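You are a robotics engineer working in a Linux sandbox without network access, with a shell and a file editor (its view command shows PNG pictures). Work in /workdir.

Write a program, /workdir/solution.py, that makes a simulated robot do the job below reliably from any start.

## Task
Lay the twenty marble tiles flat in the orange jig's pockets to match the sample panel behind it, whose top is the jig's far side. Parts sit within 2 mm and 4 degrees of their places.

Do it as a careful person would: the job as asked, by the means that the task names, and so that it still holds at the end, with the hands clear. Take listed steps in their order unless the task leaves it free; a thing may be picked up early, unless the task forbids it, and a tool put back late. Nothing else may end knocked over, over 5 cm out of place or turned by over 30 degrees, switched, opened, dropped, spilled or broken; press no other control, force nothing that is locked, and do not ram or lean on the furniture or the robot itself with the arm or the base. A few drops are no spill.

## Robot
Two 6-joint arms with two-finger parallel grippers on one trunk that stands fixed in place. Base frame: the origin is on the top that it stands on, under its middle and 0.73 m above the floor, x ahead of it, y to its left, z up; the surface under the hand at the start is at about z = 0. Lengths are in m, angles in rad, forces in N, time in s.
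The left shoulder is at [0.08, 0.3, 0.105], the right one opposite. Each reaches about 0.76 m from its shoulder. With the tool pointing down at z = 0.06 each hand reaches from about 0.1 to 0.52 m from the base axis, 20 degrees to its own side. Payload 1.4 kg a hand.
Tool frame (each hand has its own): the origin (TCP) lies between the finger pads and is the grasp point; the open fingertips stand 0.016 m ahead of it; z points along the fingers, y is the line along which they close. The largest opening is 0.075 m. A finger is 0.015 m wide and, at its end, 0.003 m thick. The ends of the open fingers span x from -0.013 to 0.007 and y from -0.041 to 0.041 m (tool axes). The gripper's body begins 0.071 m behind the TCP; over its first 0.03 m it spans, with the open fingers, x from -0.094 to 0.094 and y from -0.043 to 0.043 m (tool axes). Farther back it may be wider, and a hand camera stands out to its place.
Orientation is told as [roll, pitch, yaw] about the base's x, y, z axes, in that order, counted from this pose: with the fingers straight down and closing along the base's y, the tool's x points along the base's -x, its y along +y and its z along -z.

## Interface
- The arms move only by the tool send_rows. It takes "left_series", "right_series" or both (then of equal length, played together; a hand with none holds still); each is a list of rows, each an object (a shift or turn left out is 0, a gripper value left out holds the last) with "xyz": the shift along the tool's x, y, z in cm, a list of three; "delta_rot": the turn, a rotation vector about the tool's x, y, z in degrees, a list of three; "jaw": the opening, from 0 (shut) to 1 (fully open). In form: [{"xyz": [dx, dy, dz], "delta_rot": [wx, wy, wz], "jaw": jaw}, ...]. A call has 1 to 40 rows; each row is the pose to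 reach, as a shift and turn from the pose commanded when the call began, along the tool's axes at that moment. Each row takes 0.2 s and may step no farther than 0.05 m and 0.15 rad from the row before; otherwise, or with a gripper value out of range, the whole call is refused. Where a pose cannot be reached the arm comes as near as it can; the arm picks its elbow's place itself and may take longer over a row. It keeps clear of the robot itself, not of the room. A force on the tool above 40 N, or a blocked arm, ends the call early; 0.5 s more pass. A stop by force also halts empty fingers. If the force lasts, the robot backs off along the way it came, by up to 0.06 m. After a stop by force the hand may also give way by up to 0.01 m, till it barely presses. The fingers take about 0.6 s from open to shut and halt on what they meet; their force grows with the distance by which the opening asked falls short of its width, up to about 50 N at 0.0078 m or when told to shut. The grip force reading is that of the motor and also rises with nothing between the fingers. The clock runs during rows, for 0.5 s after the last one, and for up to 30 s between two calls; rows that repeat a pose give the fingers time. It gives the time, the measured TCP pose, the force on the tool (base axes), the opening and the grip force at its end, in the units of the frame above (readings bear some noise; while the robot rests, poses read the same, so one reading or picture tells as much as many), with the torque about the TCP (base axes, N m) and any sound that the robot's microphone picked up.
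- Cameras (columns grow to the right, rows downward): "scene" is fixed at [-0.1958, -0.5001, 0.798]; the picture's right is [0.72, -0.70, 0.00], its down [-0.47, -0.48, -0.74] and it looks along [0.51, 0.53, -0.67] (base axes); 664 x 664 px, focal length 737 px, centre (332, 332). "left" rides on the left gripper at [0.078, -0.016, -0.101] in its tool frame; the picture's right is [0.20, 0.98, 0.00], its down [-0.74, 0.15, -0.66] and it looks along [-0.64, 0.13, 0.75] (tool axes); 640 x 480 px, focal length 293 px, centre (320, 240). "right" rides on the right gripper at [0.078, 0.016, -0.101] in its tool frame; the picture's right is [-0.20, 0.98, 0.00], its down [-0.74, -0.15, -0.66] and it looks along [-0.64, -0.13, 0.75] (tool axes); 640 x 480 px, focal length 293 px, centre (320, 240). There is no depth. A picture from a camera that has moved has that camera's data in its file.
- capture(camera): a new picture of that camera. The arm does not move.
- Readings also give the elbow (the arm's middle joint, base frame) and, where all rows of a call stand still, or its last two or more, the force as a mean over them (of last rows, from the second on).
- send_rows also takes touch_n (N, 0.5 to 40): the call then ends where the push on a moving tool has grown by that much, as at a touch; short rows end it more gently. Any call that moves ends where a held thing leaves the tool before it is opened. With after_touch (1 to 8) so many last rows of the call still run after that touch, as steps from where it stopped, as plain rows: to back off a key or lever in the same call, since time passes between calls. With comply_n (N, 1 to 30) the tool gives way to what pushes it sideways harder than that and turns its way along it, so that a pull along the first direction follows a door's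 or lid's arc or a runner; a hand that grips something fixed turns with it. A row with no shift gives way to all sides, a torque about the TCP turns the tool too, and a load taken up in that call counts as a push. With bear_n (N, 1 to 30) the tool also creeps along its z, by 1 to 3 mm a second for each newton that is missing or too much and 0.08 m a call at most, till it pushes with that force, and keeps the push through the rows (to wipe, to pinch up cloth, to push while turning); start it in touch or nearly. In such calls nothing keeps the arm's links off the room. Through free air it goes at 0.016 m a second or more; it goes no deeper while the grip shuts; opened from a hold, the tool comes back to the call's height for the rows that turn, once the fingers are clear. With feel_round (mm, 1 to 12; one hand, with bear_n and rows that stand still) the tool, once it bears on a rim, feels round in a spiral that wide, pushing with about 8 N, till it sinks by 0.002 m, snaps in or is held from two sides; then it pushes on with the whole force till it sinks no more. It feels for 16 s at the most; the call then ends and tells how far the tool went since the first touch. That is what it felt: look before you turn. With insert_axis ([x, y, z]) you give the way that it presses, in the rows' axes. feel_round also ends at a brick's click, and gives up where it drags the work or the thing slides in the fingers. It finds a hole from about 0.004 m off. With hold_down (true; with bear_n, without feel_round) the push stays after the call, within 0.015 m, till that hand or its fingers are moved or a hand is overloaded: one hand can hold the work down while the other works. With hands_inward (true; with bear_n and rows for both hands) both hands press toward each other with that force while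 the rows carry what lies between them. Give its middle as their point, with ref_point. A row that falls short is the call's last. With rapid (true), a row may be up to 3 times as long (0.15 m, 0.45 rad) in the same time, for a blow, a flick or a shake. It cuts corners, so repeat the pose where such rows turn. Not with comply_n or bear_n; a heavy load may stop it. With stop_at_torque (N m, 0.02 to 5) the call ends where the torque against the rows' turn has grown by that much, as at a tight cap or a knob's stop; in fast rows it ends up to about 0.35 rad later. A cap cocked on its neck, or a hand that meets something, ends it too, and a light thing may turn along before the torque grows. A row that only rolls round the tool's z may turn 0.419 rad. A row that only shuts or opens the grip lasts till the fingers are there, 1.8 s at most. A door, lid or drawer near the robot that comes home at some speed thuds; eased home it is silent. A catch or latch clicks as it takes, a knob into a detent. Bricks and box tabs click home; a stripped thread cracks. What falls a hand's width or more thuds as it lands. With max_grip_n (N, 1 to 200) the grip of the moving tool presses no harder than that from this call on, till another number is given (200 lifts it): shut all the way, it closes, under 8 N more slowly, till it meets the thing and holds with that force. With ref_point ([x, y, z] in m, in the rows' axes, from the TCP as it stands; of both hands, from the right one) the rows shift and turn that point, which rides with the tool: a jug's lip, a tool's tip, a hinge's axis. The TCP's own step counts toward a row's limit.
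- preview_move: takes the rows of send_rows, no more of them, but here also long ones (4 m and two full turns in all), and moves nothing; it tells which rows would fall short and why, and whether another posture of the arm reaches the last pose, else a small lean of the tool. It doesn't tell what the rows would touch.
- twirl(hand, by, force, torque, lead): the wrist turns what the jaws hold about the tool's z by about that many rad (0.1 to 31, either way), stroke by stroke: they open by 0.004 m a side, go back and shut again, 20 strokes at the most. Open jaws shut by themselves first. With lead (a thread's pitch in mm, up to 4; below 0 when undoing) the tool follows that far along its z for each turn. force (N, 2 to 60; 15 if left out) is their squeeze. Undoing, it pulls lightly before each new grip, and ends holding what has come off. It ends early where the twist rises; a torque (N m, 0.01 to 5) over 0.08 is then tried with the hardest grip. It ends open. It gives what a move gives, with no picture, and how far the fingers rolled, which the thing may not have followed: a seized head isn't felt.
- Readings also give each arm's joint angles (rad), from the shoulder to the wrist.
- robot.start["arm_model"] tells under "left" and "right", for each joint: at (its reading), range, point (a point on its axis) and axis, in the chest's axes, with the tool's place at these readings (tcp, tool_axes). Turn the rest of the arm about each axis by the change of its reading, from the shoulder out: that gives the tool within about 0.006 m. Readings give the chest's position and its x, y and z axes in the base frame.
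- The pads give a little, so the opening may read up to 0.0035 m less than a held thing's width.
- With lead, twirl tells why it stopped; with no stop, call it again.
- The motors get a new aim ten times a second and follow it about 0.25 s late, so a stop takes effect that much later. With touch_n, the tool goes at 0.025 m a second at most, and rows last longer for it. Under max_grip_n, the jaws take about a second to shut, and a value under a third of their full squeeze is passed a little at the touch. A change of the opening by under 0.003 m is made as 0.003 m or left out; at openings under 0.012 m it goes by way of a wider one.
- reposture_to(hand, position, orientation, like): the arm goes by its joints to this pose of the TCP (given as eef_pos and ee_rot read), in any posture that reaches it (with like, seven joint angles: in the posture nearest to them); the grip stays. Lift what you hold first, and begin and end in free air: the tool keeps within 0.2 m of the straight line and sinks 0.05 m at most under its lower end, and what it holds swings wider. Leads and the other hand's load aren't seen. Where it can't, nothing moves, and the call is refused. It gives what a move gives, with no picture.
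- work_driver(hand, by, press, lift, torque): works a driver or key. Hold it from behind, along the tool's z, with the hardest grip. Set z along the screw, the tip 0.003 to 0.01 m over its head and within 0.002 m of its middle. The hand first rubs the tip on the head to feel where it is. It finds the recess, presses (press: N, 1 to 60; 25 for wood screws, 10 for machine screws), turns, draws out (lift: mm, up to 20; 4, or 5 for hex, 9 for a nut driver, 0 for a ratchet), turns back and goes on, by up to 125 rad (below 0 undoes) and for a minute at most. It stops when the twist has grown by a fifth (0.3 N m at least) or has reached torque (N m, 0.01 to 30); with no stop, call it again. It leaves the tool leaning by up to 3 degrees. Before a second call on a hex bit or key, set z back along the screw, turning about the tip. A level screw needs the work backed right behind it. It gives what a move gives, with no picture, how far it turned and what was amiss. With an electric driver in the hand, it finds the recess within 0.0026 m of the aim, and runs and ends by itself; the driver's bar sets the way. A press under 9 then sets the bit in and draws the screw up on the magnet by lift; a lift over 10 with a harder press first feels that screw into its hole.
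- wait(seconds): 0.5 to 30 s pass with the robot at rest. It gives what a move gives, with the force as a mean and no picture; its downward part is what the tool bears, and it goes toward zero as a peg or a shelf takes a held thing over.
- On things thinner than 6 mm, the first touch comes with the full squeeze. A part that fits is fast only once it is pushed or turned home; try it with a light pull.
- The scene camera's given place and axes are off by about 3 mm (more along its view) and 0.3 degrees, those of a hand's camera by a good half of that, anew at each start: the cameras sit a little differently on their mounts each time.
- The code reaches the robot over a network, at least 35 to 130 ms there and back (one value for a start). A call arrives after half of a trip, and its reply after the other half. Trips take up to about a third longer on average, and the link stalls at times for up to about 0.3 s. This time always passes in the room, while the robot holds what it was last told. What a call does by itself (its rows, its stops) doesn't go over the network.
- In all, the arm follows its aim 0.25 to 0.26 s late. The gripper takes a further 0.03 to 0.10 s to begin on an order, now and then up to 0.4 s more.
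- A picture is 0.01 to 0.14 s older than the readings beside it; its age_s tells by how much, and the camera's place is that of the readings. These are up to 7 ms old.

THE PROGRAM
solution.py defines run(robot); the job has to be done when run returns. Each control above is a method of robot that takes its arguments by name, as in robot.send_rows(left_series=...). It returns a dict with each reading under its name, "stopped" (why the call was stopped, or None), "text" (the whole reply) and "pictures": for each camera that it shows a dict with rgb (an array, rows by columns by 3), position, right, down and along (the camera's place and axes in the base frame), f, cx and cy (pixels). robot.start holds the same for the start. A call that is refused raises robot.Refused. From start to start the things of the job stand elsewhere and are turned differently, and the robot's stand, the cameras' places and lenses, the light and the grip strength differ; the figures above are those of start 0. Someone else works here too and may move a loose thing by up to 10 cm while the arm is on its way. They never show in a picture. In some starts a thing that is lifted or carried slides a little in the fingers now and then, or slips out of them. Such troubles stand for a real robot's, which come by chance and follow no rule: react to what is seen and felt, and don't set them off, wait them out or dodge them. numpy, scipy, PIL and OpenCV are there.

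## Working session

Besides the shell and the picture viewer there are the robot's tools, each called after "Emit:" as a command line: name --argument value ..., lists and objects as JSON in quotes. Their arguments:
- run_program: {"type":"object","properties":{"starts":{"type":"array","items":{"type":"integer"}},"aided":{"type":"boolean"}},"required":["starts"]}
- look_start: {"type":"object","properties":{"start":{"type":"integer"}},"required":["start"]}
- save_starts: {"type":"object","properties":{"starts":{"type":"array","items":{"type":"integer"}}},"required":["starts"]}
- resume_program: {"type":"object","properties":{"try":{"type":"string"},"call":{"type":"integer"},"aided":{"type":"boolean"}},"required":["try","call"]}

Start 0 reads:
time: 0.0
left_eef_pos: [0.3986, 0.2971, 0.119]
left_ee_rot: [-0.003, 0.014, 0.0]
left_ft_force: [0.3, -0.2, -0.6]
left_torque: [0.0, -0.02, 0.03]
left_gripper_width: 0.075
left_gripper_force: 0.2
left_joint angles: [0.005, 0.449, 0.0, 1.3, 1.408, 1.567, 0.005]
left_elbow: [0.1941, 0.299, 0.343]
right_eef_pos: [0.3973, -0.2968, 0.1215]
right_ee_rot: [0.004, 0.03, 0.002]
right_ft_force: [0.1, -0.4, -0.5]
right_torque: [0.01, -0.03, 0.0]
right_gripper_width: 0.075
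right_gripper_force: 0.0
right_joint angles: [0.007, 0.459, 0.0, 1.278, 1.435, 1.567, 0.005]
right_elbow: [0.1969, -0.299, 0.342]
chest position: [-0.0001, 0.0001, 0.1049]
chest axes: [[1.0, 0.0, 0.0], [0.0, 1.0, 0.0], [0.0, 0.0, 1.0]]
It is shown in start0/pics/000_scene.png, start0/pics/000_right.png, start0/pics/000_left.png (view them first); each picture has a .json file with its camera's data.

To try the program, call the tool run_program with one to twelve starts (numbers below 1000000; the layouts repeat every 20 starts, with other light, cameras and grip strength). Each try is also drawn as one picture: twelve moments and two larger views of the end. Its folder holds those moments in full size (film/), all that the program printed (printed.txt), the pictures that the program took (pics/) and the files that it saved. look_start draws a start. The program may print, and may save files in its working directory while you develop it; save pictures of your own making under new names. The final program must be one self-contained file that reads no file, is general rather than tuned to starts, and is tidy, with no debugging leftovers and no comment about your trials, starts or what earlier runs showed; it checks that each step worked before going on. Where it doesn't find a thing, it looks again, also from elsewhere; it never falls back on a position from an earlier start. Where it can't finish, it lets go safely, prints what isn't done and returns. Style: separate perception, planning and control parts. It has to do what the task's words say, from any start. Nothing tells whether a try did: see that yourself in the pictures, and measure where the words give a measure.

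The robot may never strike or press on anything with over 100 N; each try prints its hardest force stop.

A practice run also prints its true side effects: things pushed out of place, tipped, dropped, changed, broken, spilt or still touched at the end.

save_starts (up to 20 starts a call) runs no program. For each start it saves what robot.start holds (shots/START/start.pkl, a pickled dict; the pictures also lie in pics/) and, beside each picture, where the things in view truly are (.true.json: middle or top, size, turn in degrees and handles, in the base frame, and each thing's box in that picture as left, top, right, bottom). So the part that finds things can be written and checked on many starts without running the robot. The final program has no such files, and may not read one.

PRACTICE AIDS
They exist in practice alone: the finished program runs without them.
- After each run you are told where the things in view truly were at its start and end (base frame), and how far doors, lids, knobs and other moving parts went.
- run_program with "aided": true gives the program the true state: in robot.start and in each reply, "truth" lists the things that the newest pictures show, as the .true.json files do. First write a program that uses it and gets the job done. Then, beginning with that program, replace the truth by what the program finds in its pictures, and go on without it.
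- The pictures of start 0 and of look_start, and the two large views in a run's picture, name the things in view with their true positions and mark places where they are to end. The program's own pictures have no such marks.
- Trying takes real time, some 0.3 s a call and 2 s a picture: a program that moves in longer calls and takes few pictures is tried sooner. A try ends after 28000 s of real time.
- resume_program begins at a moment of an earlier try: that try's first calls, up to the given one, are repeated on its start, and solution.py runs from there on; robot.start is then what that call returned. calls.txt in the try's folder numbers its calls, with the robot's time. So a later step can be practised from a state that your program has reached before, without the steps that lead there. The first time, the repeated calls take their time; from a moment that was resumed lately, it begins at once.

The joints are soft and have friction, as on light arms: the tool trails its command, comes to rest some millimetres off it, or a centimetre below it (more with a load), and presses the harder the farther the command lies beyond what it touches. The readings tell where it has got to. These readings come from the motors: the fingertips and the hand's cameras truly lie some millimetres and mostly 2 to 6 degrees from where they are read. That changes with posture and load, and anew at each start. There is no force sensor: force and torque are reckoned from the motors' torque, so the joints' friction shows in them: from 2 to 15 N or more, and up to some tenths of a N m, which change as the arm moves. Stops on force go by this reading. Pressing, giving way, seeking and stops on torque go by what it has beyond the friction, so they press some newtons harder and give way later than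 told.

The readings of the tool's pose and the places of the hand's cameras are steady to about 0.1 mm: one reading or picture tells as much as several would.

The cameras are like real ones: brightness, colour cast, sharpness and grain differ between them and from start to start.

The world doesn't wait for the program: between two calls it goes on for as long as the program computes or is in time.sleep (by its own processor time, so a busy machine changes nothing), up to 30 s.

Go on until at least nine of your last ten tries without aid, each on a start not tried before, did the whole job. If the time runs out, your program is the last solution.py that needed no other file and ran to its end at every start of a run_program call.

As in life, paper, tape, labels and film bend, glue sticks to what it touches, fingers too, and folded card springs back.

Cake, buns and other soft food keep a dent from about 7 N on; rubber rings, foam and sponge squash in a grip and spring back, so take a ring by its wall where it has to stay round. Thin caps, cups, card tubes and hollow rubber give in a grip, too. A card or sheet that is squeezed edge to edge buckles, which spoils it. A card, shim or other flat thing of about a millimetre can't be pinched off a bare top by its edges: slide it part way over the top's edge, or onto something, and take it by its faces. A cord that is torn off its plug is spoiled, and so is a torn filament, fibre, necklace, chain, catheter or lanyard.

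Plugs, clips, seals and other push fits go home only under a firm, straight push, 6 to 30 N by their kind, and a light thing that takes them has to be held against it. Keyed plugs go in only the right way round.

```bash
cd /workdir; ls -laR . | head -50; cat start0/pics/*.json; nproc; free -g; python3 -c "import cv2, scipy, numpy; print(cv2.__version__, scipy.__version__, numpy.__version__)"
```

```text
.:
total 16
drwxr-xr-x  4 agent agent 4096 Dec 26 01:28 .
drwxr-xr-x 22 root  root  4096 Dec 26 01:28 ..
drwxr-xr-x  2 agent agent 4096 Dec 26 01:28 pics
drwxr-xr-x  3 agent agent 4096 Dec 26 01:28 start0

./pics:
total 8
drwxr-xr-x 2 agent agent 4096 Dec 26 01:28 .
drwxr-xr-x 4 agent agent 4096 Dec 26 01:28 ..

./start0:
total 12
drwxr-xr-x 3 agent agent 4096 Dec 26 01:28 .
drwxr-xr-x 4 agent agent 4096 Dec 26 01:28 ..
drwxr-xr-x 2 agent agent 4096 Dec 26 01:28 pics

./start0/pics:
total 1472
drwxr-xr-x 2 agent agent   4096 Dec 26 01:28 .
drwxr-xr-x 3 agent agent   4096 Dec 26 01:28 ..
-rw-r--r-- 1 agent agent    197 Jan  1  1970 000_left.json
-rw-r--r-- 1 agent agent 464635 Jan  1  1970 000_left.png
-rw-r--r-- 1 agent agent    201 Jan  1  1970 000_right.json
-rw-r--r-- 1 agent agent 442367 Jan  1  1970 000_right.png
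-rw-r--r-- 1 agent agent    196 Jan  1  1970 000_scene.json
-rw-r--r-- 1 agent agent 577137 Jan  1  1970 000_scene.png
{"position": [0.3224, 0.2813, 0.2205], "right": [-0.2034, 0.9791, -0.0005], "down": [0.748, 0.1557, 0.6453], "along": [0.6318, 0.1308, -0.764], "f": 292.7, "cx": 320.0, "cy": 240.0, "age_s": 0.099}{"position": [0.3223, -0.2809, 0.2246], "right": [0.2007, 0.9797, -0.0027], "down": [0.7584, -0.1536, 0.6335], "along": [0.6202, -0.1292, -0.7738], "f": 292.7, "cx": 320.0, "cy": 240.0, "age_s": 0.091}{"position": [-0.1958, -0.5001, 0.798], "right": [0.7184, -0.6956, 0.0], "down": [-0.4694, -0.4848, -0.738], "along": [0.5134, 0.5302, -0.6748], "f": 736.6, "cx": 332.0, "cy": 332.0, "age_s": 0.1}2
               total        used        free      shared  buff/cache   available
Mem:               3           0           3           0           0           3
Swap:              0           0           0
4.12.0 1.16.1 2.3.5
```

View /workdir/start0/pics/000_scene.png

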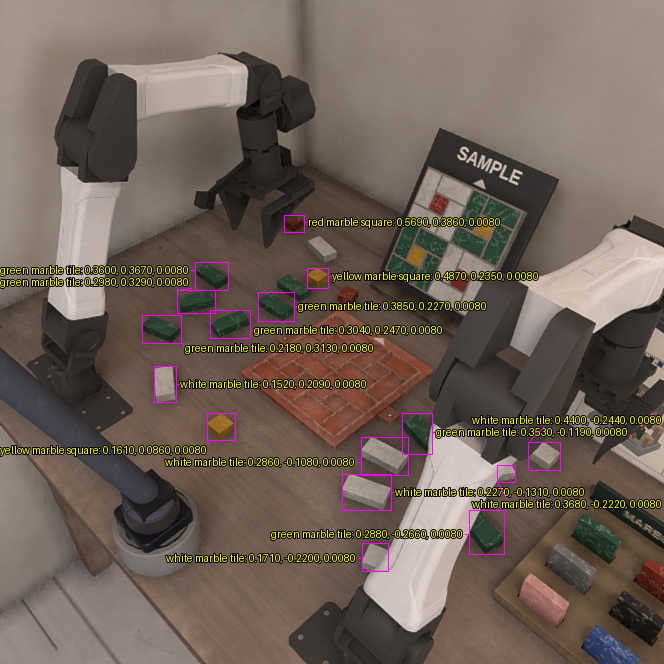

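View /workdir/start0/pics/000_right.png

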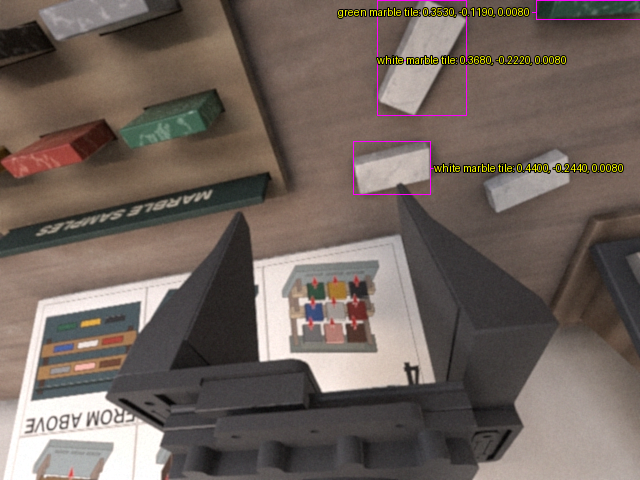

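View /workdir/start0/pics/000_left.png

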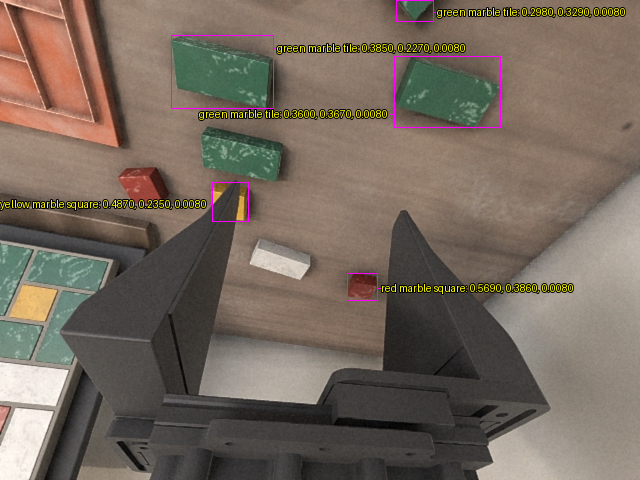

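Emit:
save_starts --starts '[0,1,2,3,4,5,6,7,8,9,10,11,12,13,14,15,16,17,18,19]'

```text
shots/0: start.pkl, pics/000_scene.true.json, pics/000_right.true.json, pics/000_left.true.json
shots/1: start.pkl, pics/000_scene.true.json, pics/000_right.true.json, pics/000_left.true.json
shots/2: start.pkl, pics/000_scene.true.json, pics/000_right.true.json, pics/000_left.true.json
shots/3: start.pkl, pics/000_scene.true.json, pics/000_right.true.json, pics/000_left.true.json
shots/4: start.pkl, pics/000_scene.true.json, pics/000_right.true.json, pics/000_left.true.json
shots/5: start.pkl, pics/000_scene.true.json, pics/000_right.true.json, pics/000_left.true.json
shots/6: start.pkl, pics/000_scene.true.json, pics/000_right.true.json, pics/000_left.true.json
shots/7: start.pkl, pics/000_scene.true.json, pics/000_right.true.json, pics/000_left.true.json
shots/8: start.pkl, pics/000_scene.true.json, pics/000_right.true.json, pics/000_left.true.json
shots/9: start.pkl, pics/000_scene.true.json, pics/000_right.true.json, pics/000_left.true.json
shots/10: start.pkl, pics/000_scene.true.json, pics/000_right.true.json, pics/000_left.true.json
shots/11: start.pkl, pics/000_scene.true.json, pics/000_right.true.json, pics/000_left.true.json
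shots/12: start.pkl, pics/000_scene.true.json, pics/000_right.true.json, pics/000_left.true.json
shots/13: start.pkl, pics/000_scene.true.json, pics/000_right.true.json, pics/000_left.true.json
shots/14: start.pkl, pics/000_scene.true.json, pics/000_right.true.json, pics/000_left.true.json
shots/15: start.pkl, pics/000_scene.true.json, pics/000_right.true.json, pics/000_left.true.json
shots/16: start.pkl, pics/000_scene.true.json, pics/000_right.true.json, pics/000_left.true.json
shots/17: start.pkl, pics/000_scene.true.json, pics/000_right.true.json, pics/000_left.true.json
shots/18: start.pkl, pics/000_scene.true.json, pics/000_right.true.json, pics/000_left.true.json
shots/19: start.pkl, pics/000_scene.true.json, pics/000_right.true.json, pics/000_left.true.json
```

Emit:
look_start --start 1

```text
time: 0.0
left_eef_pos: [0.3964, 0.2973, 0.1143]
left_ee_rot: [-0.004, 0.026, 0.0]
left_ft_force: [-0.7, 0.4, 0.1]
left_torque: [0.02, -0.02, 0.0]
left_gripper_width: 0.075
left_gripper_force: 0.1
left_joint angles: [0.007, 0.45, 0.0, 1.319, 1.4, 1.567, 0.005]
left_elbow: [0.1952, 0.2989, 0.3432]
right_eef_pos: [0.3976, -0.2967, 0.1209]
right_ee_rot: [0.005, 0.032, 0.002]
right_ft_force: [0.7, 0.0, 0.6]
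right_torque: [0.0, -0.01, 0.0]
right_gripper_width: 0.075
right_gripper_force: 0.0
right_joint angles: [0.007, 0.461, 0.0, 1.278, 1.435, 1.566, 0.005]
right_elbow: [0.1969, -0.2991, 0.3409]
chest position: [-0.0001, 0.0002, 0.1049]
chest axes: [[1.0, 0.0, 0.0], [0.0, 1.0, 0.0], [0.0, 0.0, 1.0]]
pictures: runs/002_start1/pics/000_scene.png, runs/002_start1/pics/000_right.png, runs/002_start1/pics/000_left.png
```

```bash
cd /workdir; ls -R shots/0; python3 -c "
import pickle, pprint
d=pickle.load(open('shots/0/start.pkl','rb'))
for k,v in d.items():
    if k=='pictures':
        for c,p in v.items():
            print(c,{a:(b if a!='rgb' else b.shape) for a,b in p.items()})
    else:
        print(k); pprint.pprint(v,width=200)
"; cat shots/0/pics/000_scene.true.json
```

```text
shots/0:
pics
start.pkl

shots/0/pics:
000_left.json
000_left.png
000_left.true.json
000_right.json
000_right.png
000_right.true.json
000_scene.json
000_scene.png
000_scene.true.json
stopped
None
text
('time: 0.0\n'
 'left_eef_pos: [0.3986, 0.2971, 0.119]\n'
 'left_ee_rot: [-0.003, 0.014, 0.0]\n'
 'left_ft_force: [0.3, -0.2, -0.6]\n'
 'left_torque: [0.0, -0.02, 0.03]\n'
 'left_gripper_width: 0.075\n'
 'left_gripper_force: 0.2\n'
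 'left_joint angles: [0.005, 0.449, 0.0, 1.3, 1.408, 1.567, 0.005]\n'
 'left_elbow: [0.1941, 0.299, 0.343]\n'
 'right_eef_pos: [0.3973, -0.2968, 0.1215]\n'
 'right_ee_rot: [0.004, 0.03, 0.002]\n'
 'right_ft_force: [0.1, -0.4, -0.5]\n'
 'right_torque: [0.01, -0.03, 0.0]\n'
 'right_gripper_width: 0.075\n'
 'right_gripper_force: 0.0\n'
 'right_joint angles: [0.007, 0.459, 0.0, 1.278, 1.435, 1.567, 0.005]\n'
 'right_elbow: [0.1969, -0.299, 0.342]\n'
 'chest position: [-0.0001, 0.0001, 0.1049]\n'
 'chest axes: [[1.0, 0.0, 0.0], [0.0, 1.0, 0.0], [0.0, 0.0, 1.0]]')
time
0.0
left_eef_pos
[0.3986, 0.2971, 0.119]
left_ee_rot
[-0.003, 0.014, 0.0]
left_ft_force
[0.3, -0.2, -0.6]
left_torque
[0.0, -0.02, 0.03]
left_gripper_width
0.075
left_gripper_force
0.2
left_joint angles
[0.005, 0.449, 0.0, 1.3, 1.408, 1.567, 0.005]
left_elbow
[0.1941, 0.299, 0.343]
right_eef_pos
[0.3973, -0.2968, 0.1215]
right_ee_rot
[0.004, 0.03, 0.002]
right_ft_force
[0.1, -0.4, -0.5]
right_torque
[0.01, -0.03, 0.0]
right_gripper_width
0.075
right_gripper_force
0.0
right_joint angles
[0.007, 0.459, 0.0, 1.278, 1.435, 1.567, 0.005]
right_elbow
[0.1969, -0.299, 0.342]
chest position
[-0.0001, 0.0001, 0.1049]
chest axes
[[1.0, 0.0, 0.0], [0.0, 1.0, 0.0], [0.0, 0.0, 1.0]]
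scene {'position': array([-0.1958, -0.5001,  0.798 ]), 'right': array([ 0.7184, -0.6956,  0.    ]), 'down': array([-0.4694, -0.4848, -0.738 ]), 'along': array([ 0.5134,  0.5302, -0.6748]), 'f': 736.6, 'cx': 332.0, 'cy': 332.0, 'age_s': 0.1, 'rgb': (664, 664, 3)}
right {'position': array([ 0.3223, -0.2809,  0.2246]), 'right': array([ 0.2007,  0.9797, -0.0027]), 'down': array([ 0.7584, -0.1536,  0.6335]), 'along': array([ 0.6202, -0.1292, -0.7738]), 'f': 292.7, 'cx': 320.0, 'cy': 240.0, 'age_s': 0.091, 'rgb': (480, 640, 3)}
left {'position': array([0.3224, 0.2813, 0.2205]), 'right': array([-2.034e-01,  9.791e-01, -5.000e-04]), 'down': array([0.748 , 0.1557, 0.6453]), 'along': array([ 0.6318,  0.1308, -0.764 ]), 'f': 292.7, 'cx': 320.0, 'cy': 240.0, 'age_s': 0.099, 'rgb': (480, 640, 3)}
arm_model
{'left': {'at': [0.00593, 0.44803, 0.0, 1.30044, 1.40761, 1.56783, 0.00559],
          'axis': [[0.0, 0.0, -1.0], [0.0059, 1.0, 0.0], [0.0, 0.0, 0.0], [0.0059, 1.0, 0.0], [0.0059, 1.0, 0.0], [0.9999, -0.0059, -0.0145], [0.0145, 0.0029, 0.9999]],
          'point': [[0.06, 0.3, -0.0409], [0.08, 0.2999, 0.0], [0.08, 0.2999, 0.0], [0.1944, 0.2992, 0.238], [0.4461, 0.2977, 0.2537], [0.4845, 0.2975, 0.1792], [0.4445, 0.2976, 0.1444]],
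          'range': [[-2.58309, 3.01942], [-1.53589, 2.05949], [0.0, 0.0], [0.03491, 3.05433], [-1.53589, 1.53589], [0.03491, 3.10669], [-2.05949, 2.05949]],
          'slides': [False, False, False, False, False, False, False],
          'tcp': [0.3986, 0.2972, 0.0141],
          'tool_axes': [[-0.9999, 0.0004, 0.0145], [0.0004, 1.0, -0.003], [-0.0145, -0.0029, -0.9999]]},
 'right': {'at': [0.00663, 0.4592, 0.0, 1.27741, 1.43501, 1.56661, 0.00541],
           'axis': [[0.0, 0.0, 1.0], [-0.0067, 1.0, 0.0], [0.0, 0.0, 0.0], [-0.0067, 1.0, 0.0], [-0.0067, 1.0, 0.0], [-0.9995, -0.0067, 0.0301], [-0.0301, 0.004, -0.9995]],
           'point': [[0.06, -0.3, -0.0409], [0.08, -0.2998, 0.0], [0.08, -0.2998, 0.0], [0.197, -0.2991, 0.2367], [0.4485, -0.2974, 0.2554], [0.4858, -0.2971, 0.1803], [0.4452, -0.2973, 0.1462]],
           'range': [[-2.58309, 3.01942], [-1.53589, 2.05949], [0.0, 0.0], [0.03491, 3.05433], [-1.53589, 1.53589], [0.03491, 3.10669], [-2.05949, 2.05949]],
           'slides': [False, False, False, False, False, False, False],
           'tcp': [0.3973, -0.2968, 0.0166],
           'tool_axes': [[-0.9995, -0.0013, 0.0301], [-0.0012, 1.0, 0.004], [-0.0301, 0.004, -0.9995]]}}
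{"time_s": 0.0, "things": [{"name": "white marble tile", "centre": [0.227, -0.131, 0.008], "size": [0.057, 0.027, 0.015], "yaw": -68.0, "tilt": 0, "foot_top_z": [0.0, 0.015], "box": [342, 474, 391, 510]}, {"name": "white marble tile", "centre": [0.368, -0.222, 0.008], "size": [0.057, 0.027, 0.015], "yaw": 147.0, "tilt": 0, "foot_top_z": [0.0, 0.015], "box": [497, 465, 515, 482]}, {"name": "green marble tile", "centre": [0.298, 0.329, 0.008], "size": [0.057, 0.027, 0.015], "yaw": -26.0, "tilt": 0, "foot_top_z": [0.0, 0.015], "box": [177, 290, 215, 313]}, {"name": "green marble tile", "centre": [0.288, -0.266, 0.008], "size": [0.057, 0.027, 0.015], "yaw": -105.0, "tilt": 0, "foot_top_z": [0.0, 0.015], "box": [469, 510, 504, 554]}, {"name": "red marble square", "centre": [0.569, 0.386, 0.008], "size": [0.027, 0.027, 0.015], "yaw": 93.0, "tilt": 0, "foot_top_z": [0.0, 0.015], "box": [284, 215, 304, 232]}, {"name": "white marble tile", "centre": [0.152, 0.209, 0.008], "size": [0.057, 0.027, 0.015], "yaw": -122.0, "tilt": 0, "foot_top_z": [0.0, 0.015], "box": [154, 366, 176, 402]}, {"name": "yellow marble square", "centre": [0.161, 0.086, 0.008], "size": [0.027, 0.027, 0.015], "yaw": 0.0, "tilt": 0, "foot_top_z": [0.0, 0.015], "box": [207, 413, 235, 440]}, {"name": "green marble tile", "centre": [0.36, 0.367, 0.008], "size": [0.057, 0.027, 0.015], "yaw": 91.0, "tilt": 0, "foot_top_z": [0.0, 0.015], "box": [195, 262, 228, 290]}, {"name": "white marble tile", "centre": [0.171, -0.22, 0.008], "size": [0.057, 0.027, 0.015], "yaw": -69.0, "tilt": 0, "foot_top_z": [0.0, 0.015], "box": [362, 543, 388, 571]}, {"name": "green marble tile", "centre": [0.218, 0.313, 0.008], "size": [0.057, 0.027, 0.015], "yaw": -73.0, "tilt": 0, "foot_top_z": [0.0, 0.015], "box": [142, 315, 181, 343]}, {"name":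 "green marble tile", "centre": [0.385, 0.227, 0.008], "size": [0.057, 0.027, 0.015], "yaw": -88.0, "tilt": 0, "foot_top_z": [0.0, 0.015], "box": [258, 292, 294, 321]}, {"name": "green marble tile", "centre": [0.353, -0.119, 0.008], "size": [0.057, 0.027, 0.015], "yaw": -100.0, "tilt": 0, "foot_top_z": [0.0, 0.015], "box": [402, 413, 432, 454]}, {"name": "white marble tile", "centre": [0.286, -0.108, 0.008], "size": [0.057, 0.027, 0.015], "yaw": -78.0, "tilt": 0, "foot_top_z": [0.0, 0.015], "box": [361, 437, 408, 475]}, {"name": "white marble tile", "centre": [0.44, -0.244, 0.008], "size": [0.057, 0.027, 0.015], "yaw": -89.0, "tilt": 0, "foot_top_z": [0.0, 0.015], "box": [528, 442, 560, 470]}, {"name": "yellow marble square", "centre": [0.487, 0.235, 0.008], "size": [0.027, 0.027, 0.015], "yaw": 2.0, "tilt": 0, "foot_top_z": [0.0, 0.015], "box": [307, 268, 328, 288]}, {"name": "green marble tile", "centre": [0.304, 0.247, 0.008], "size": [0.057, 0.027, 0.015], "yaw": -12.0, "tilt": 0, "foot_top_z": [0.0, 0.015], "box": [210, 310, 250, 338]}]}
```

View /workdir/runs/002_start1/pics/000_scene.png

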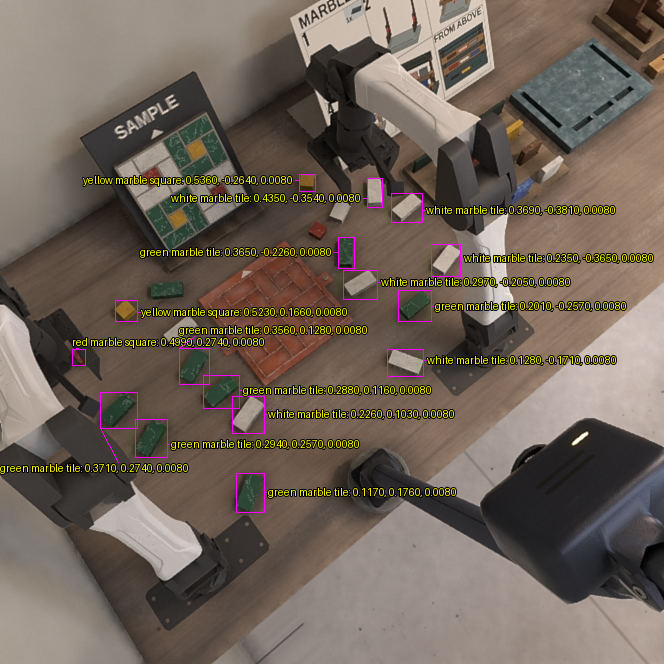

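```bash
cd /workdir; mkdir -p v; python3 -c "
import pickle, numpy as np, cv2, json
ims=[]
for s in range(20):
    d=pickle.load(open(f'shots/{s}/start.pkl','rb'))
    p=d['pictures']['scene']
    im=p['rgb'][...,::-1].copy()
    print(s,im.shape,p['position'],p['along'],p['f'], d['pictures']['left']['f'], d['pictures']['right']['f'], d['left_eef_pos'], d['right_eef_pos'], d['chest position'])
    im=cv2.resize(im,(664,664))
    cv2.putText(im,str(s),(10,30),0,1,(0,255,255),2)
    ims.append(im)
for k in range(4):
    g=ims[k*6:k*6+6]
    while len(g)<6: g.append(np.zeros_like(ims[0]))
    cv2.imwrite(f'v/scenes{k}.jpg',np.vstack([np.hstack(g[:3]),np.hstack(g[3:])]))
"
```

```text
0 (664, 664, 3) [-0.1958 -0.5001  0.798 ] [ 0.5134  0.5302 -0.6748] 736.6 292.7 292.7 [0.3986, 0.2971, 0.119] [0.3973, -0.2968, 0.1215] [-0.0001, 0.0001, 0.1049]
1 (664, 664, 3) [-0.0486  0.1328  1.0372] [ 0.2757 -0.2173 -0.9364] 605.6 292.7 292.7 [0.3964, 0.2973, 0.1143] [0.3976, -0.2967, 0.1209] [-0.0001, 0.0002, 0.1049]
2 (664, 664, 3) [-0.2035 -0.3246  0.8512] [ 0.4847  0.4472 -0.7517] 814.6 292.7 292.7 [0.3974, 0.2967, 0.113] [0.3977, -0.2976, 0.1198] [0.0002, 0.0001, 0.1051]
3 (664, 664, 3) [-0.3186 -0.7323  1.0126] [ 0.4561  0.5925 -0.664 ] 912.2 292.7 292.7 [0.3963, 0.2973, 0.1202] [0.3992, -0.297, 0.1263] [-0.0001, 0.0, 0.1051]
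4 (664, 664, 3) [-0.1904 -0.3546  0.8773] [ 0.4634  0.3993 -0.7911] 761.4 292.7 292.7 [0.398, 0.2971, 0.1072] [0.3985, -0.297, 0.1185] [-0.0001, -0.0001, 0.1051]
5 (664, 664, 3) [-0.0735  0.0721  1.027 ] [ 0.356  -0.1498 -0.9224] 630.0 292.7 292.7 [0.3975, 0.2968, 0.1142] [0.3972, -0.2968, 0.1211] [-0.0001, -0.0003, 0.1049]
6 (664, 664, 3) [-0.12   -0.8336  1.0438] [ 0.2751  0.6827 -0.6769] 912.2 292.7 292.7 [0.3969, 0.2969, 0.1134] [0.3978, -0.2968, 0.1206] [0.0002, -0.0002, 0.105]
7 (664, 664, 3) [-0.286  -0.4557  0.7964] [ 0.4655  0.5274 -0.7108] 842.6 292.7 292.7 [0.3973, 0.2972, 0.1137] [0.3981, -0.2974, 0.1206] [0.0001, 0.0001, 0.1051]
8 (664, 664, 3) [ 0.1004 -0.5114  0.9009] [ 0.1232  0.5435 -0.8303] 700.3 292.7 292.7 [0.3975, 0.297, 0.1123] [0.3989, -0.2973, 0.1195] [0.0001, -0.0002, 0.1049]
9 (664, 664, 3) [-0.2301 -0.9444  1.3852] [ 0.282   0.5655 -0.775 ] 912.2 292.7 292.7 [0.3969, 0.2969, 0.1145] [0.3974, -0.2967, 0.1216] [0.0, -0.0, 0.105]
10 (664, 664, 3) [-0.095  -0.4039  0.8914] [ 0.3994  0.5801 -0.7099] 793.0 292.7 292.7 [0.1869, 0.6279, 0.1127] [0.3973, -0.2967, 0.1208] [-0.0, -0.0001, 0.105]
11 (664, 664, 3) [-0.0215 -0.471   0.8792] [ 0.1959  0.6268 -0.7542] 742.8 292.7 292.7 [0.1871, 0.6278, 0.1123] [0.3982, -0.2971, 0.1197] [-0.0001, 0.0002, 0.105]
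12 (664, 664, 3) [-0.2171 -0.3429  0.8266] [ 0.4249  0.5017 -0.7535] 659.0 292.7 292.7 [0.3968, 0.2972, 0.1141] [0.3969, -0.2973, 0.1213] [-0.0001, -0.0, 0.1051]
13 (664, 664, 3) [-0.2046 -0.5236  0.7628] [ 0.5073  0.5238 -0.6843] 833.8 292.7 292.7 [0.3979, 0.2967, 0.112] [0.3975, -0.2973, 0.1212] [0.0002, -0.0, 0.105]
14 (664, 664, 3) [-0.2167 -0.9725  1.5101] [ 0.3115  0.5504 -0.7746] 912.2 292.7 292.7 [0.3963, 0.2968, 0.1143] [0.3978, -0.297, 0.1207] [-0.0001, -0.0001, 0.105]
15 (664, 664, 3) [ 0.1142 -0.6381  0.7701] [ 0.0979  0.689  -0.7181] 698.2 292.7 292.7 [0.3983, 0.2973, 0.112] [0.3977, -0.2973, 0.1203] [-0.0001, -0.0001, 0.1049]
16 (664, 664, 3) [-0.1138 -0.4878  0.8036] [ 0.3555  0.5668 -0.7432] 772.1 292.7 292.7 [0.3985, 0.2974, 0.1108] [0.3976, -0.2975, 0.1198] [0.0001, -0.0, 0.1051]
17 (664, 664, 3) [-0.0219  0.1138  1.0607] [ 0.2965 -0.0665 -0.9527] 792.6 292.7 292.7 [0.3948, 0.2968, 0.1136] [0.3982, -0.297, 0.1194] [-0.0002, 0.0, 0.1049]
18 (664, 664, 3) [ 0.01   -0.0189  1.0543] [ 0.1797  0.0012 -0.9837] 676.6 292.7 292.7 [0.3973, 0.2974, 0.117] [0.3972, -0.2969, 0.1238] [-0.0, 0.0, 0.1049]
19 (664, 664, 3) [ 0.0127 -0.3517  0.9509] [ 0.2597  0.5079 -0.8214] 621.5 292.7 292.7 [0.3998, 0.2971, 0.1211] [0.3962, -0.2968, 0.1238] [-0.0, -0.0001, 0.1051]
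```

View /workdir/v/scenes0.jpg

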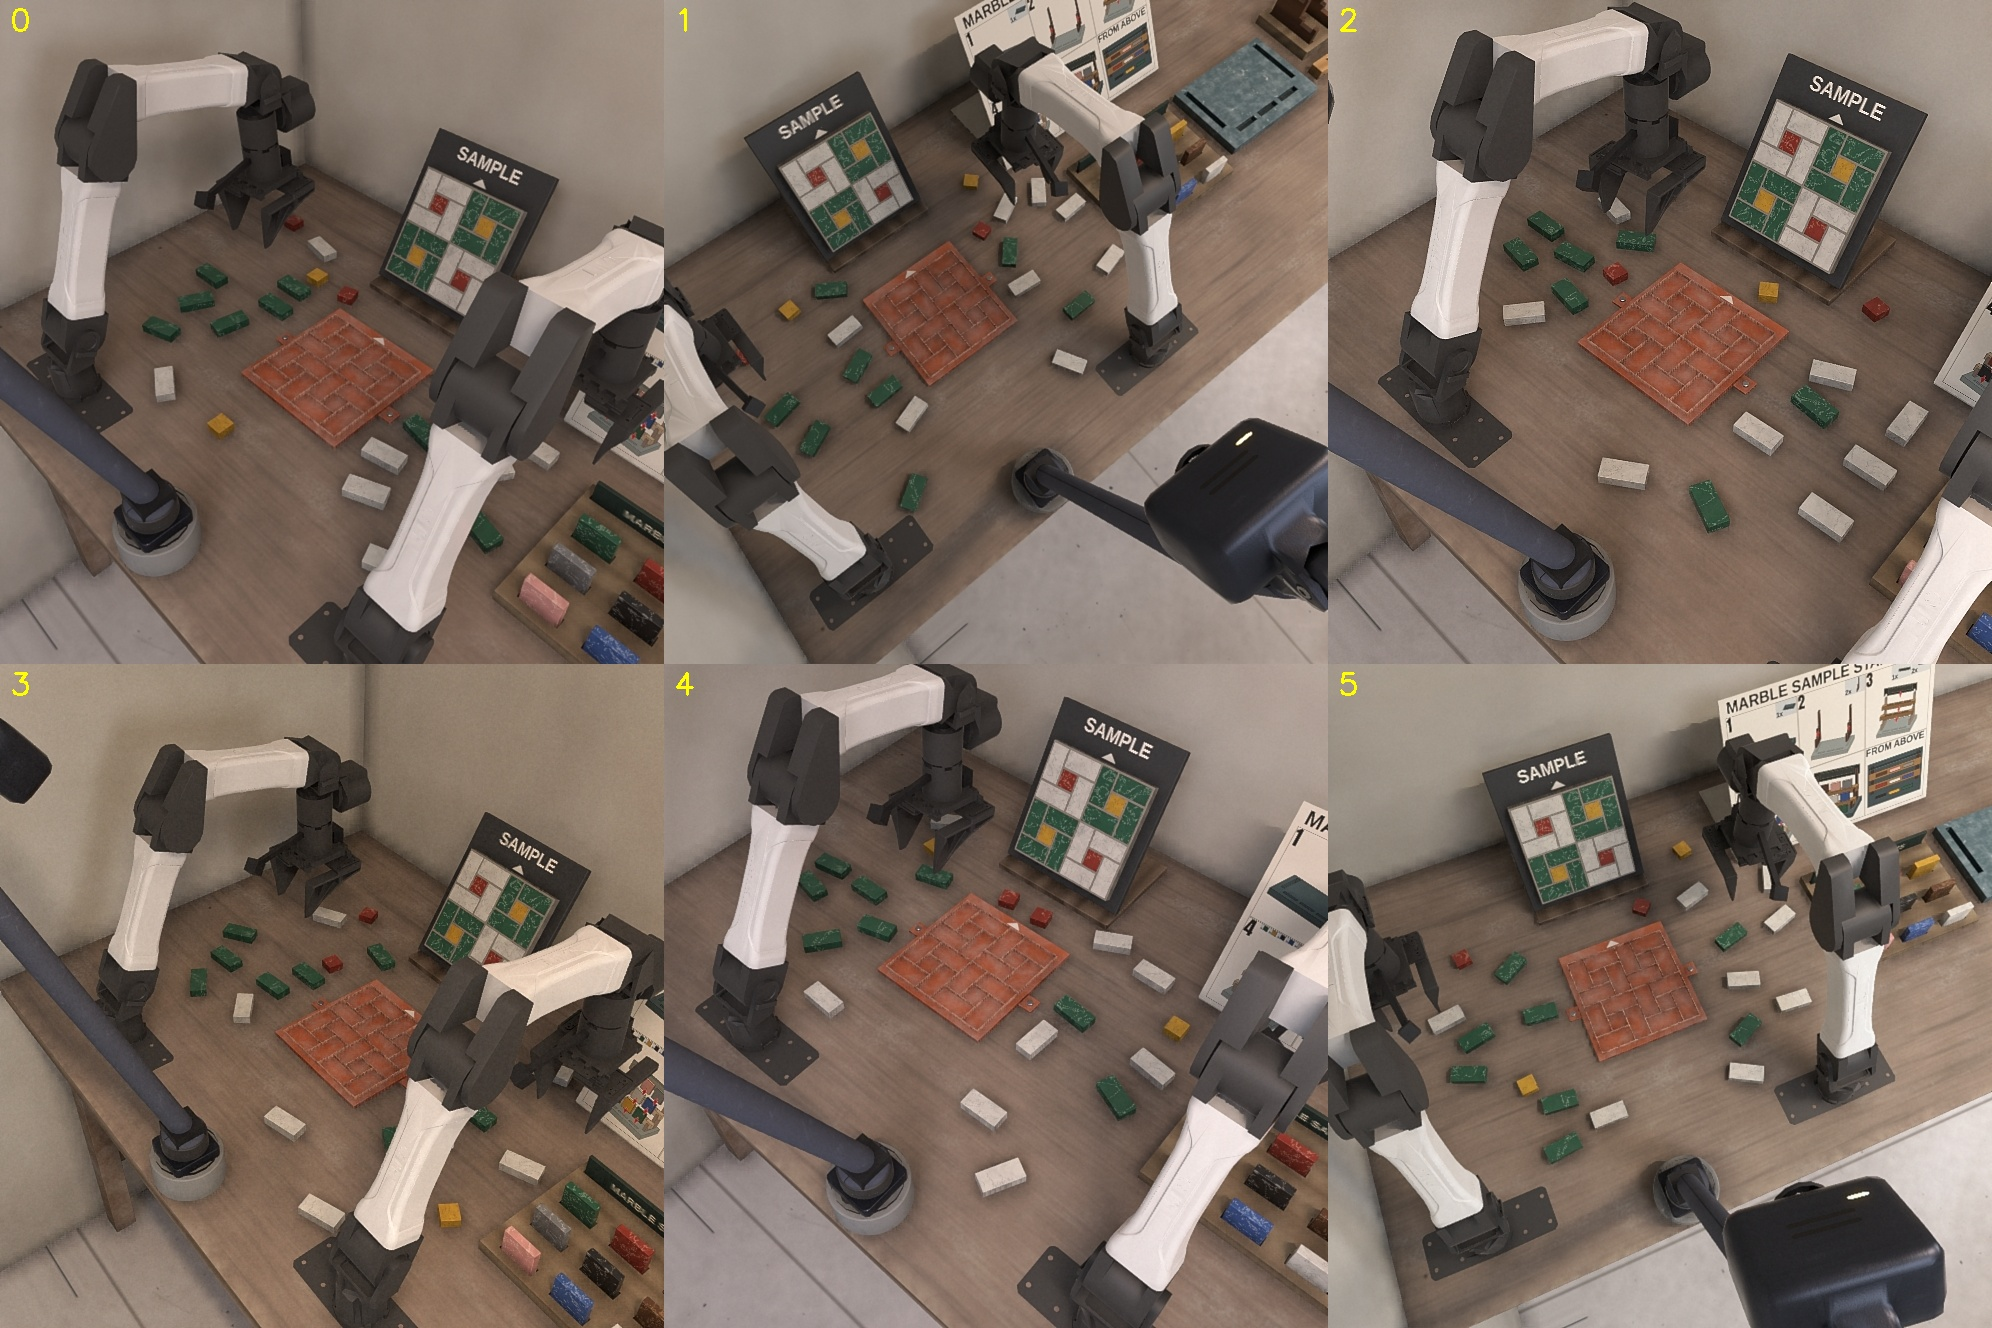

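View /workdir/v/scenes1.jpg

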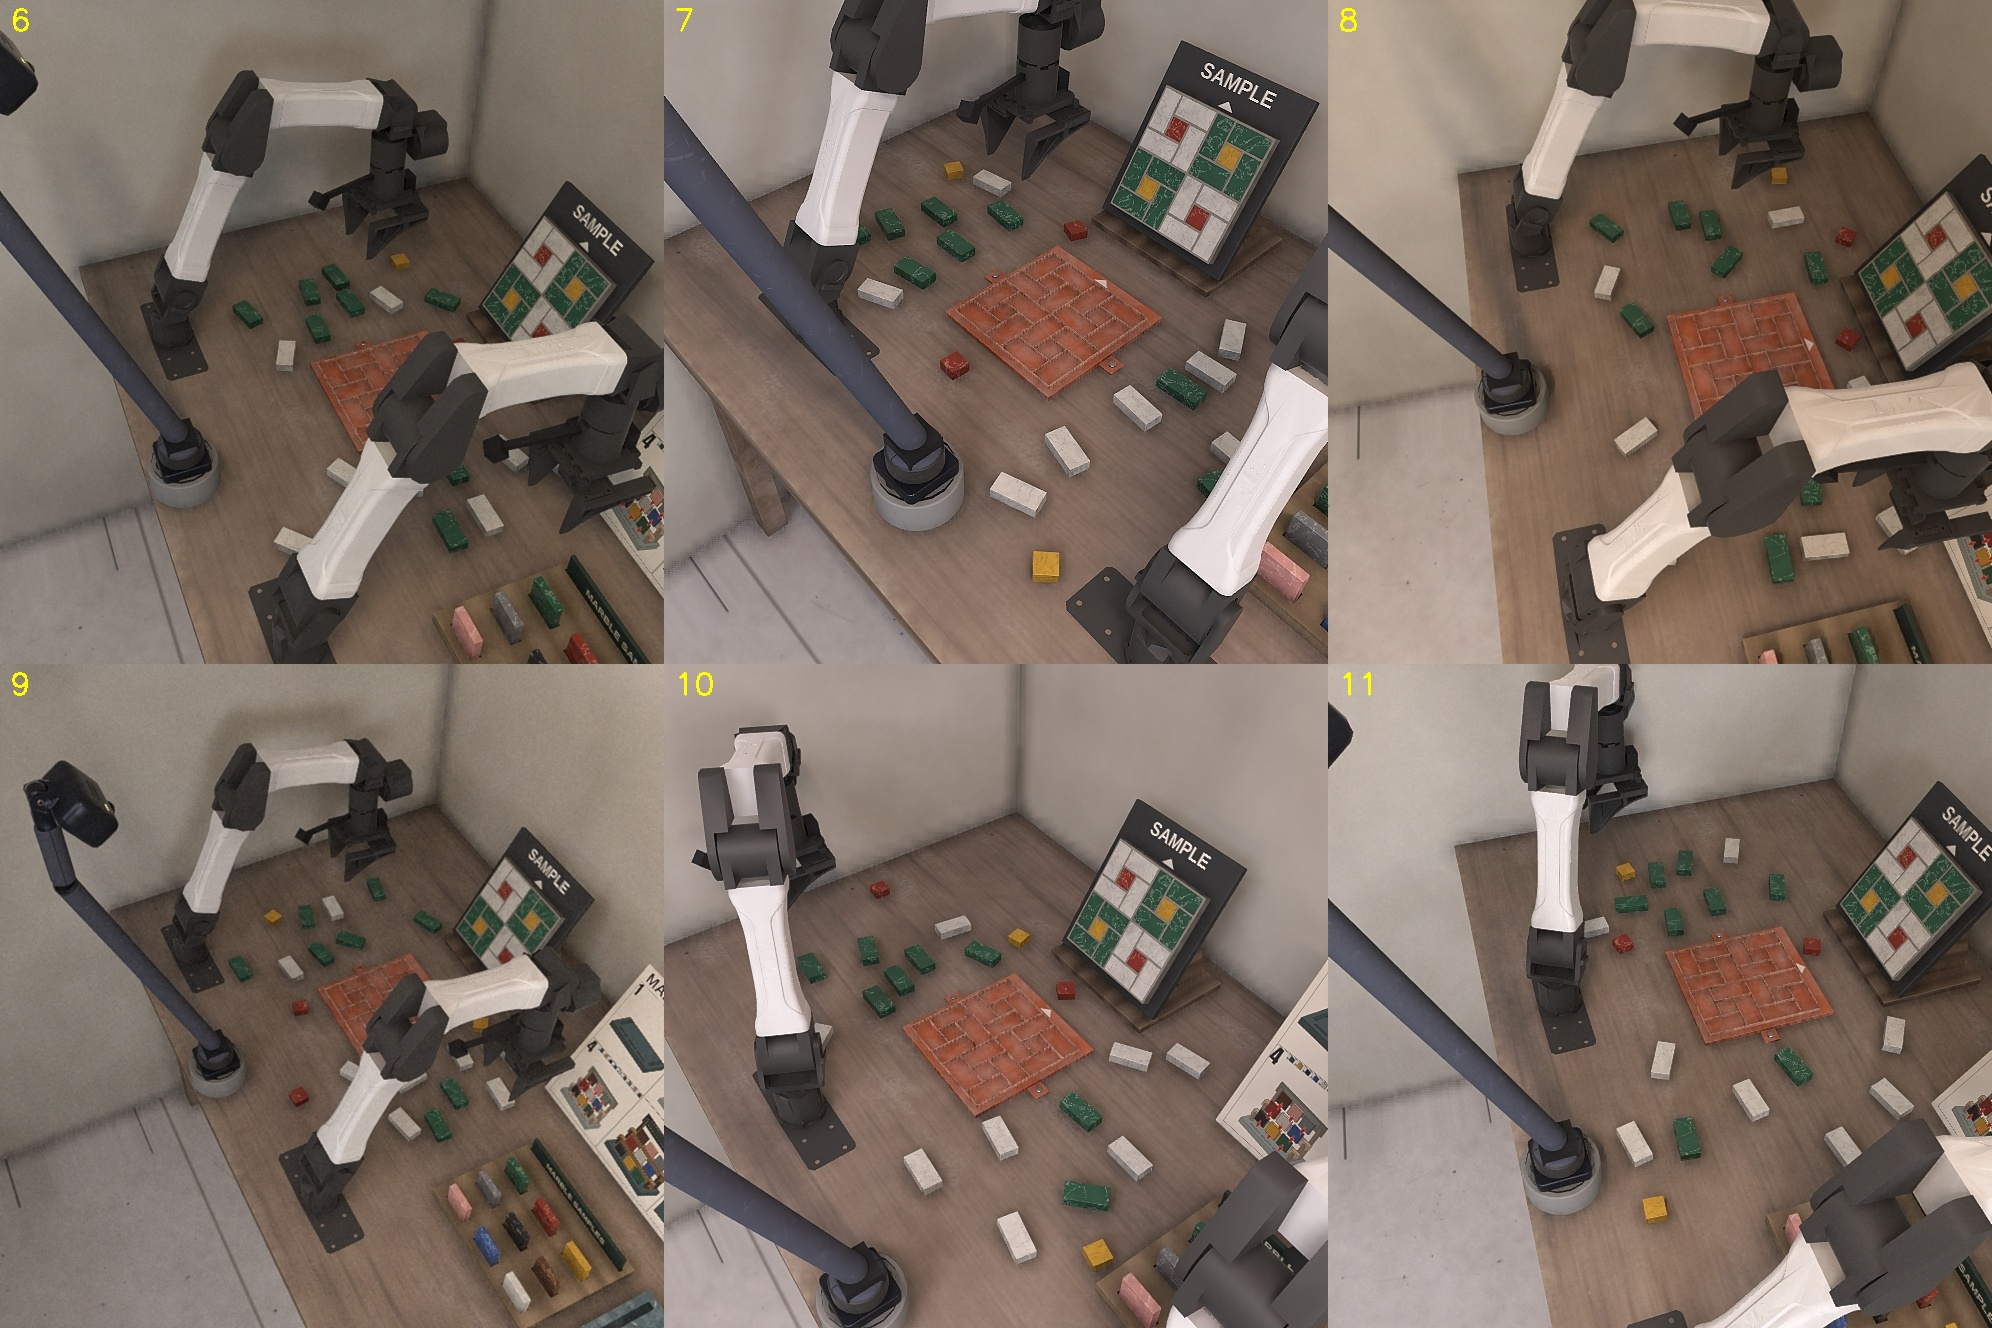

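View /workdir/v/scenes2.jpg

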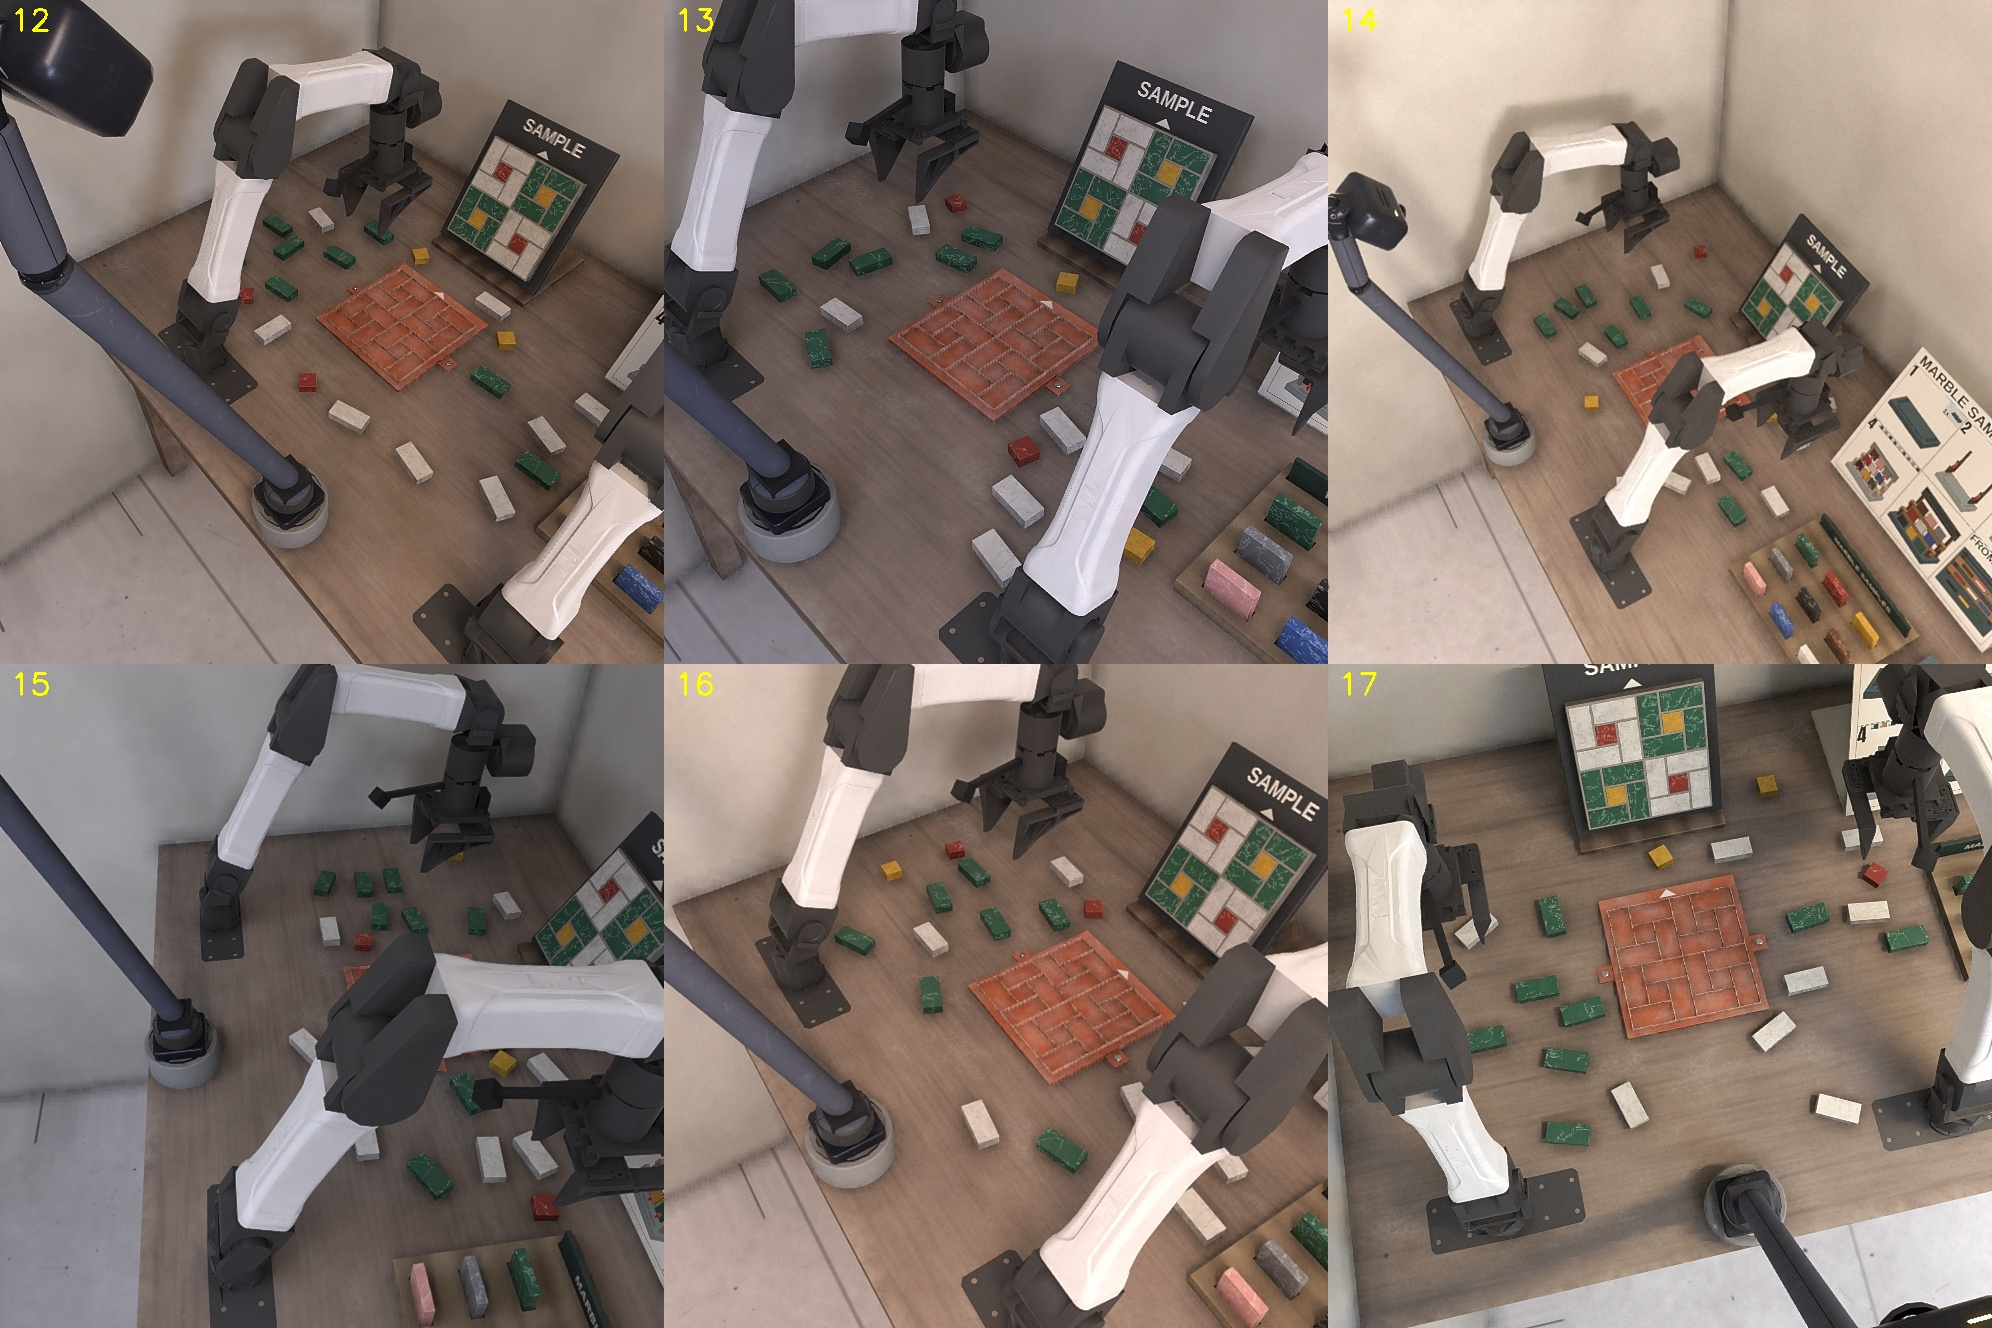

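```bash
cd /workdir; python3 -c "
import pickle, numpy as np, cv2, json
d=pickle.load(open('shots/17/start.pkl','rb'))
im=d['pictures']['scene']['rgb'][...,::-1]
a=cv2.resize(im[195:395,255:455],None,fx=4.5,fy=4.5,interpolation=cv2.INTER_CUBIC)
b=cv2.resize(im[0:200,210:410],None,fx=4.5,fy=4.5,interpolation=cv2.INTER_CUBIC)
cv2.imwrite('v/a.png',np.hstack([a,b]))
names={}
for s in range(20):
    th={}
    for c in ['scene','left','right']:
        for t in json.load(open(f'shots/{s}/pics/000_{c}.true.json'))['things']:
            th[(t['name'],tuple(t['centre']))]=t
    for k,t in th.items(): names.setdefault(k[0],[]).append(t['centre']+[t['yaw']])
    print(s,len(th))
for n,v in names.items():
    v=np.array(v); print(n,len(v),v.min(0),v.max(0))
import matplotlib
" 2>&1 | tail -40
```

```text
Traceback (most recent call last):
  File "<string>", line 18, in <module>
    import matplotlib
ModuleNotFoundError: No module named 'matplotlib'
0 16
1 16
2 16
3 16
4 16
5 16
6 16
7 16
8 16
9 16
10 16
11 16
12 16
13 16
14 16
15 16
16 16
17 16
18 16
19 16
white marble tile 117 [ 7.70e-02 -3.81e-01  8.00e-03 -1.79e+02] [5.73e-01 4.40e-01 8.00e-03 1.57e+02]
green marble tile 138 [ 1.17e-01 -3.37e-01  8.00e-03 -1.39e+02] [4.90e-01 5.59e-01 8.00e-03 1.75e+02]
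red marble square 27 [ 1.46e-01 -2.91e-01  8.00e-03 -1.67e+02] [6.79e-01 6.67e-01 8.00e-03 1.71e+02]
yellow marble square 38 [ 3.90e-02 -2.76e-01  8.00e-03 -1.74e+02] [6.00e-01 5.67e-01 8.00e-03 1.75e+02]
```

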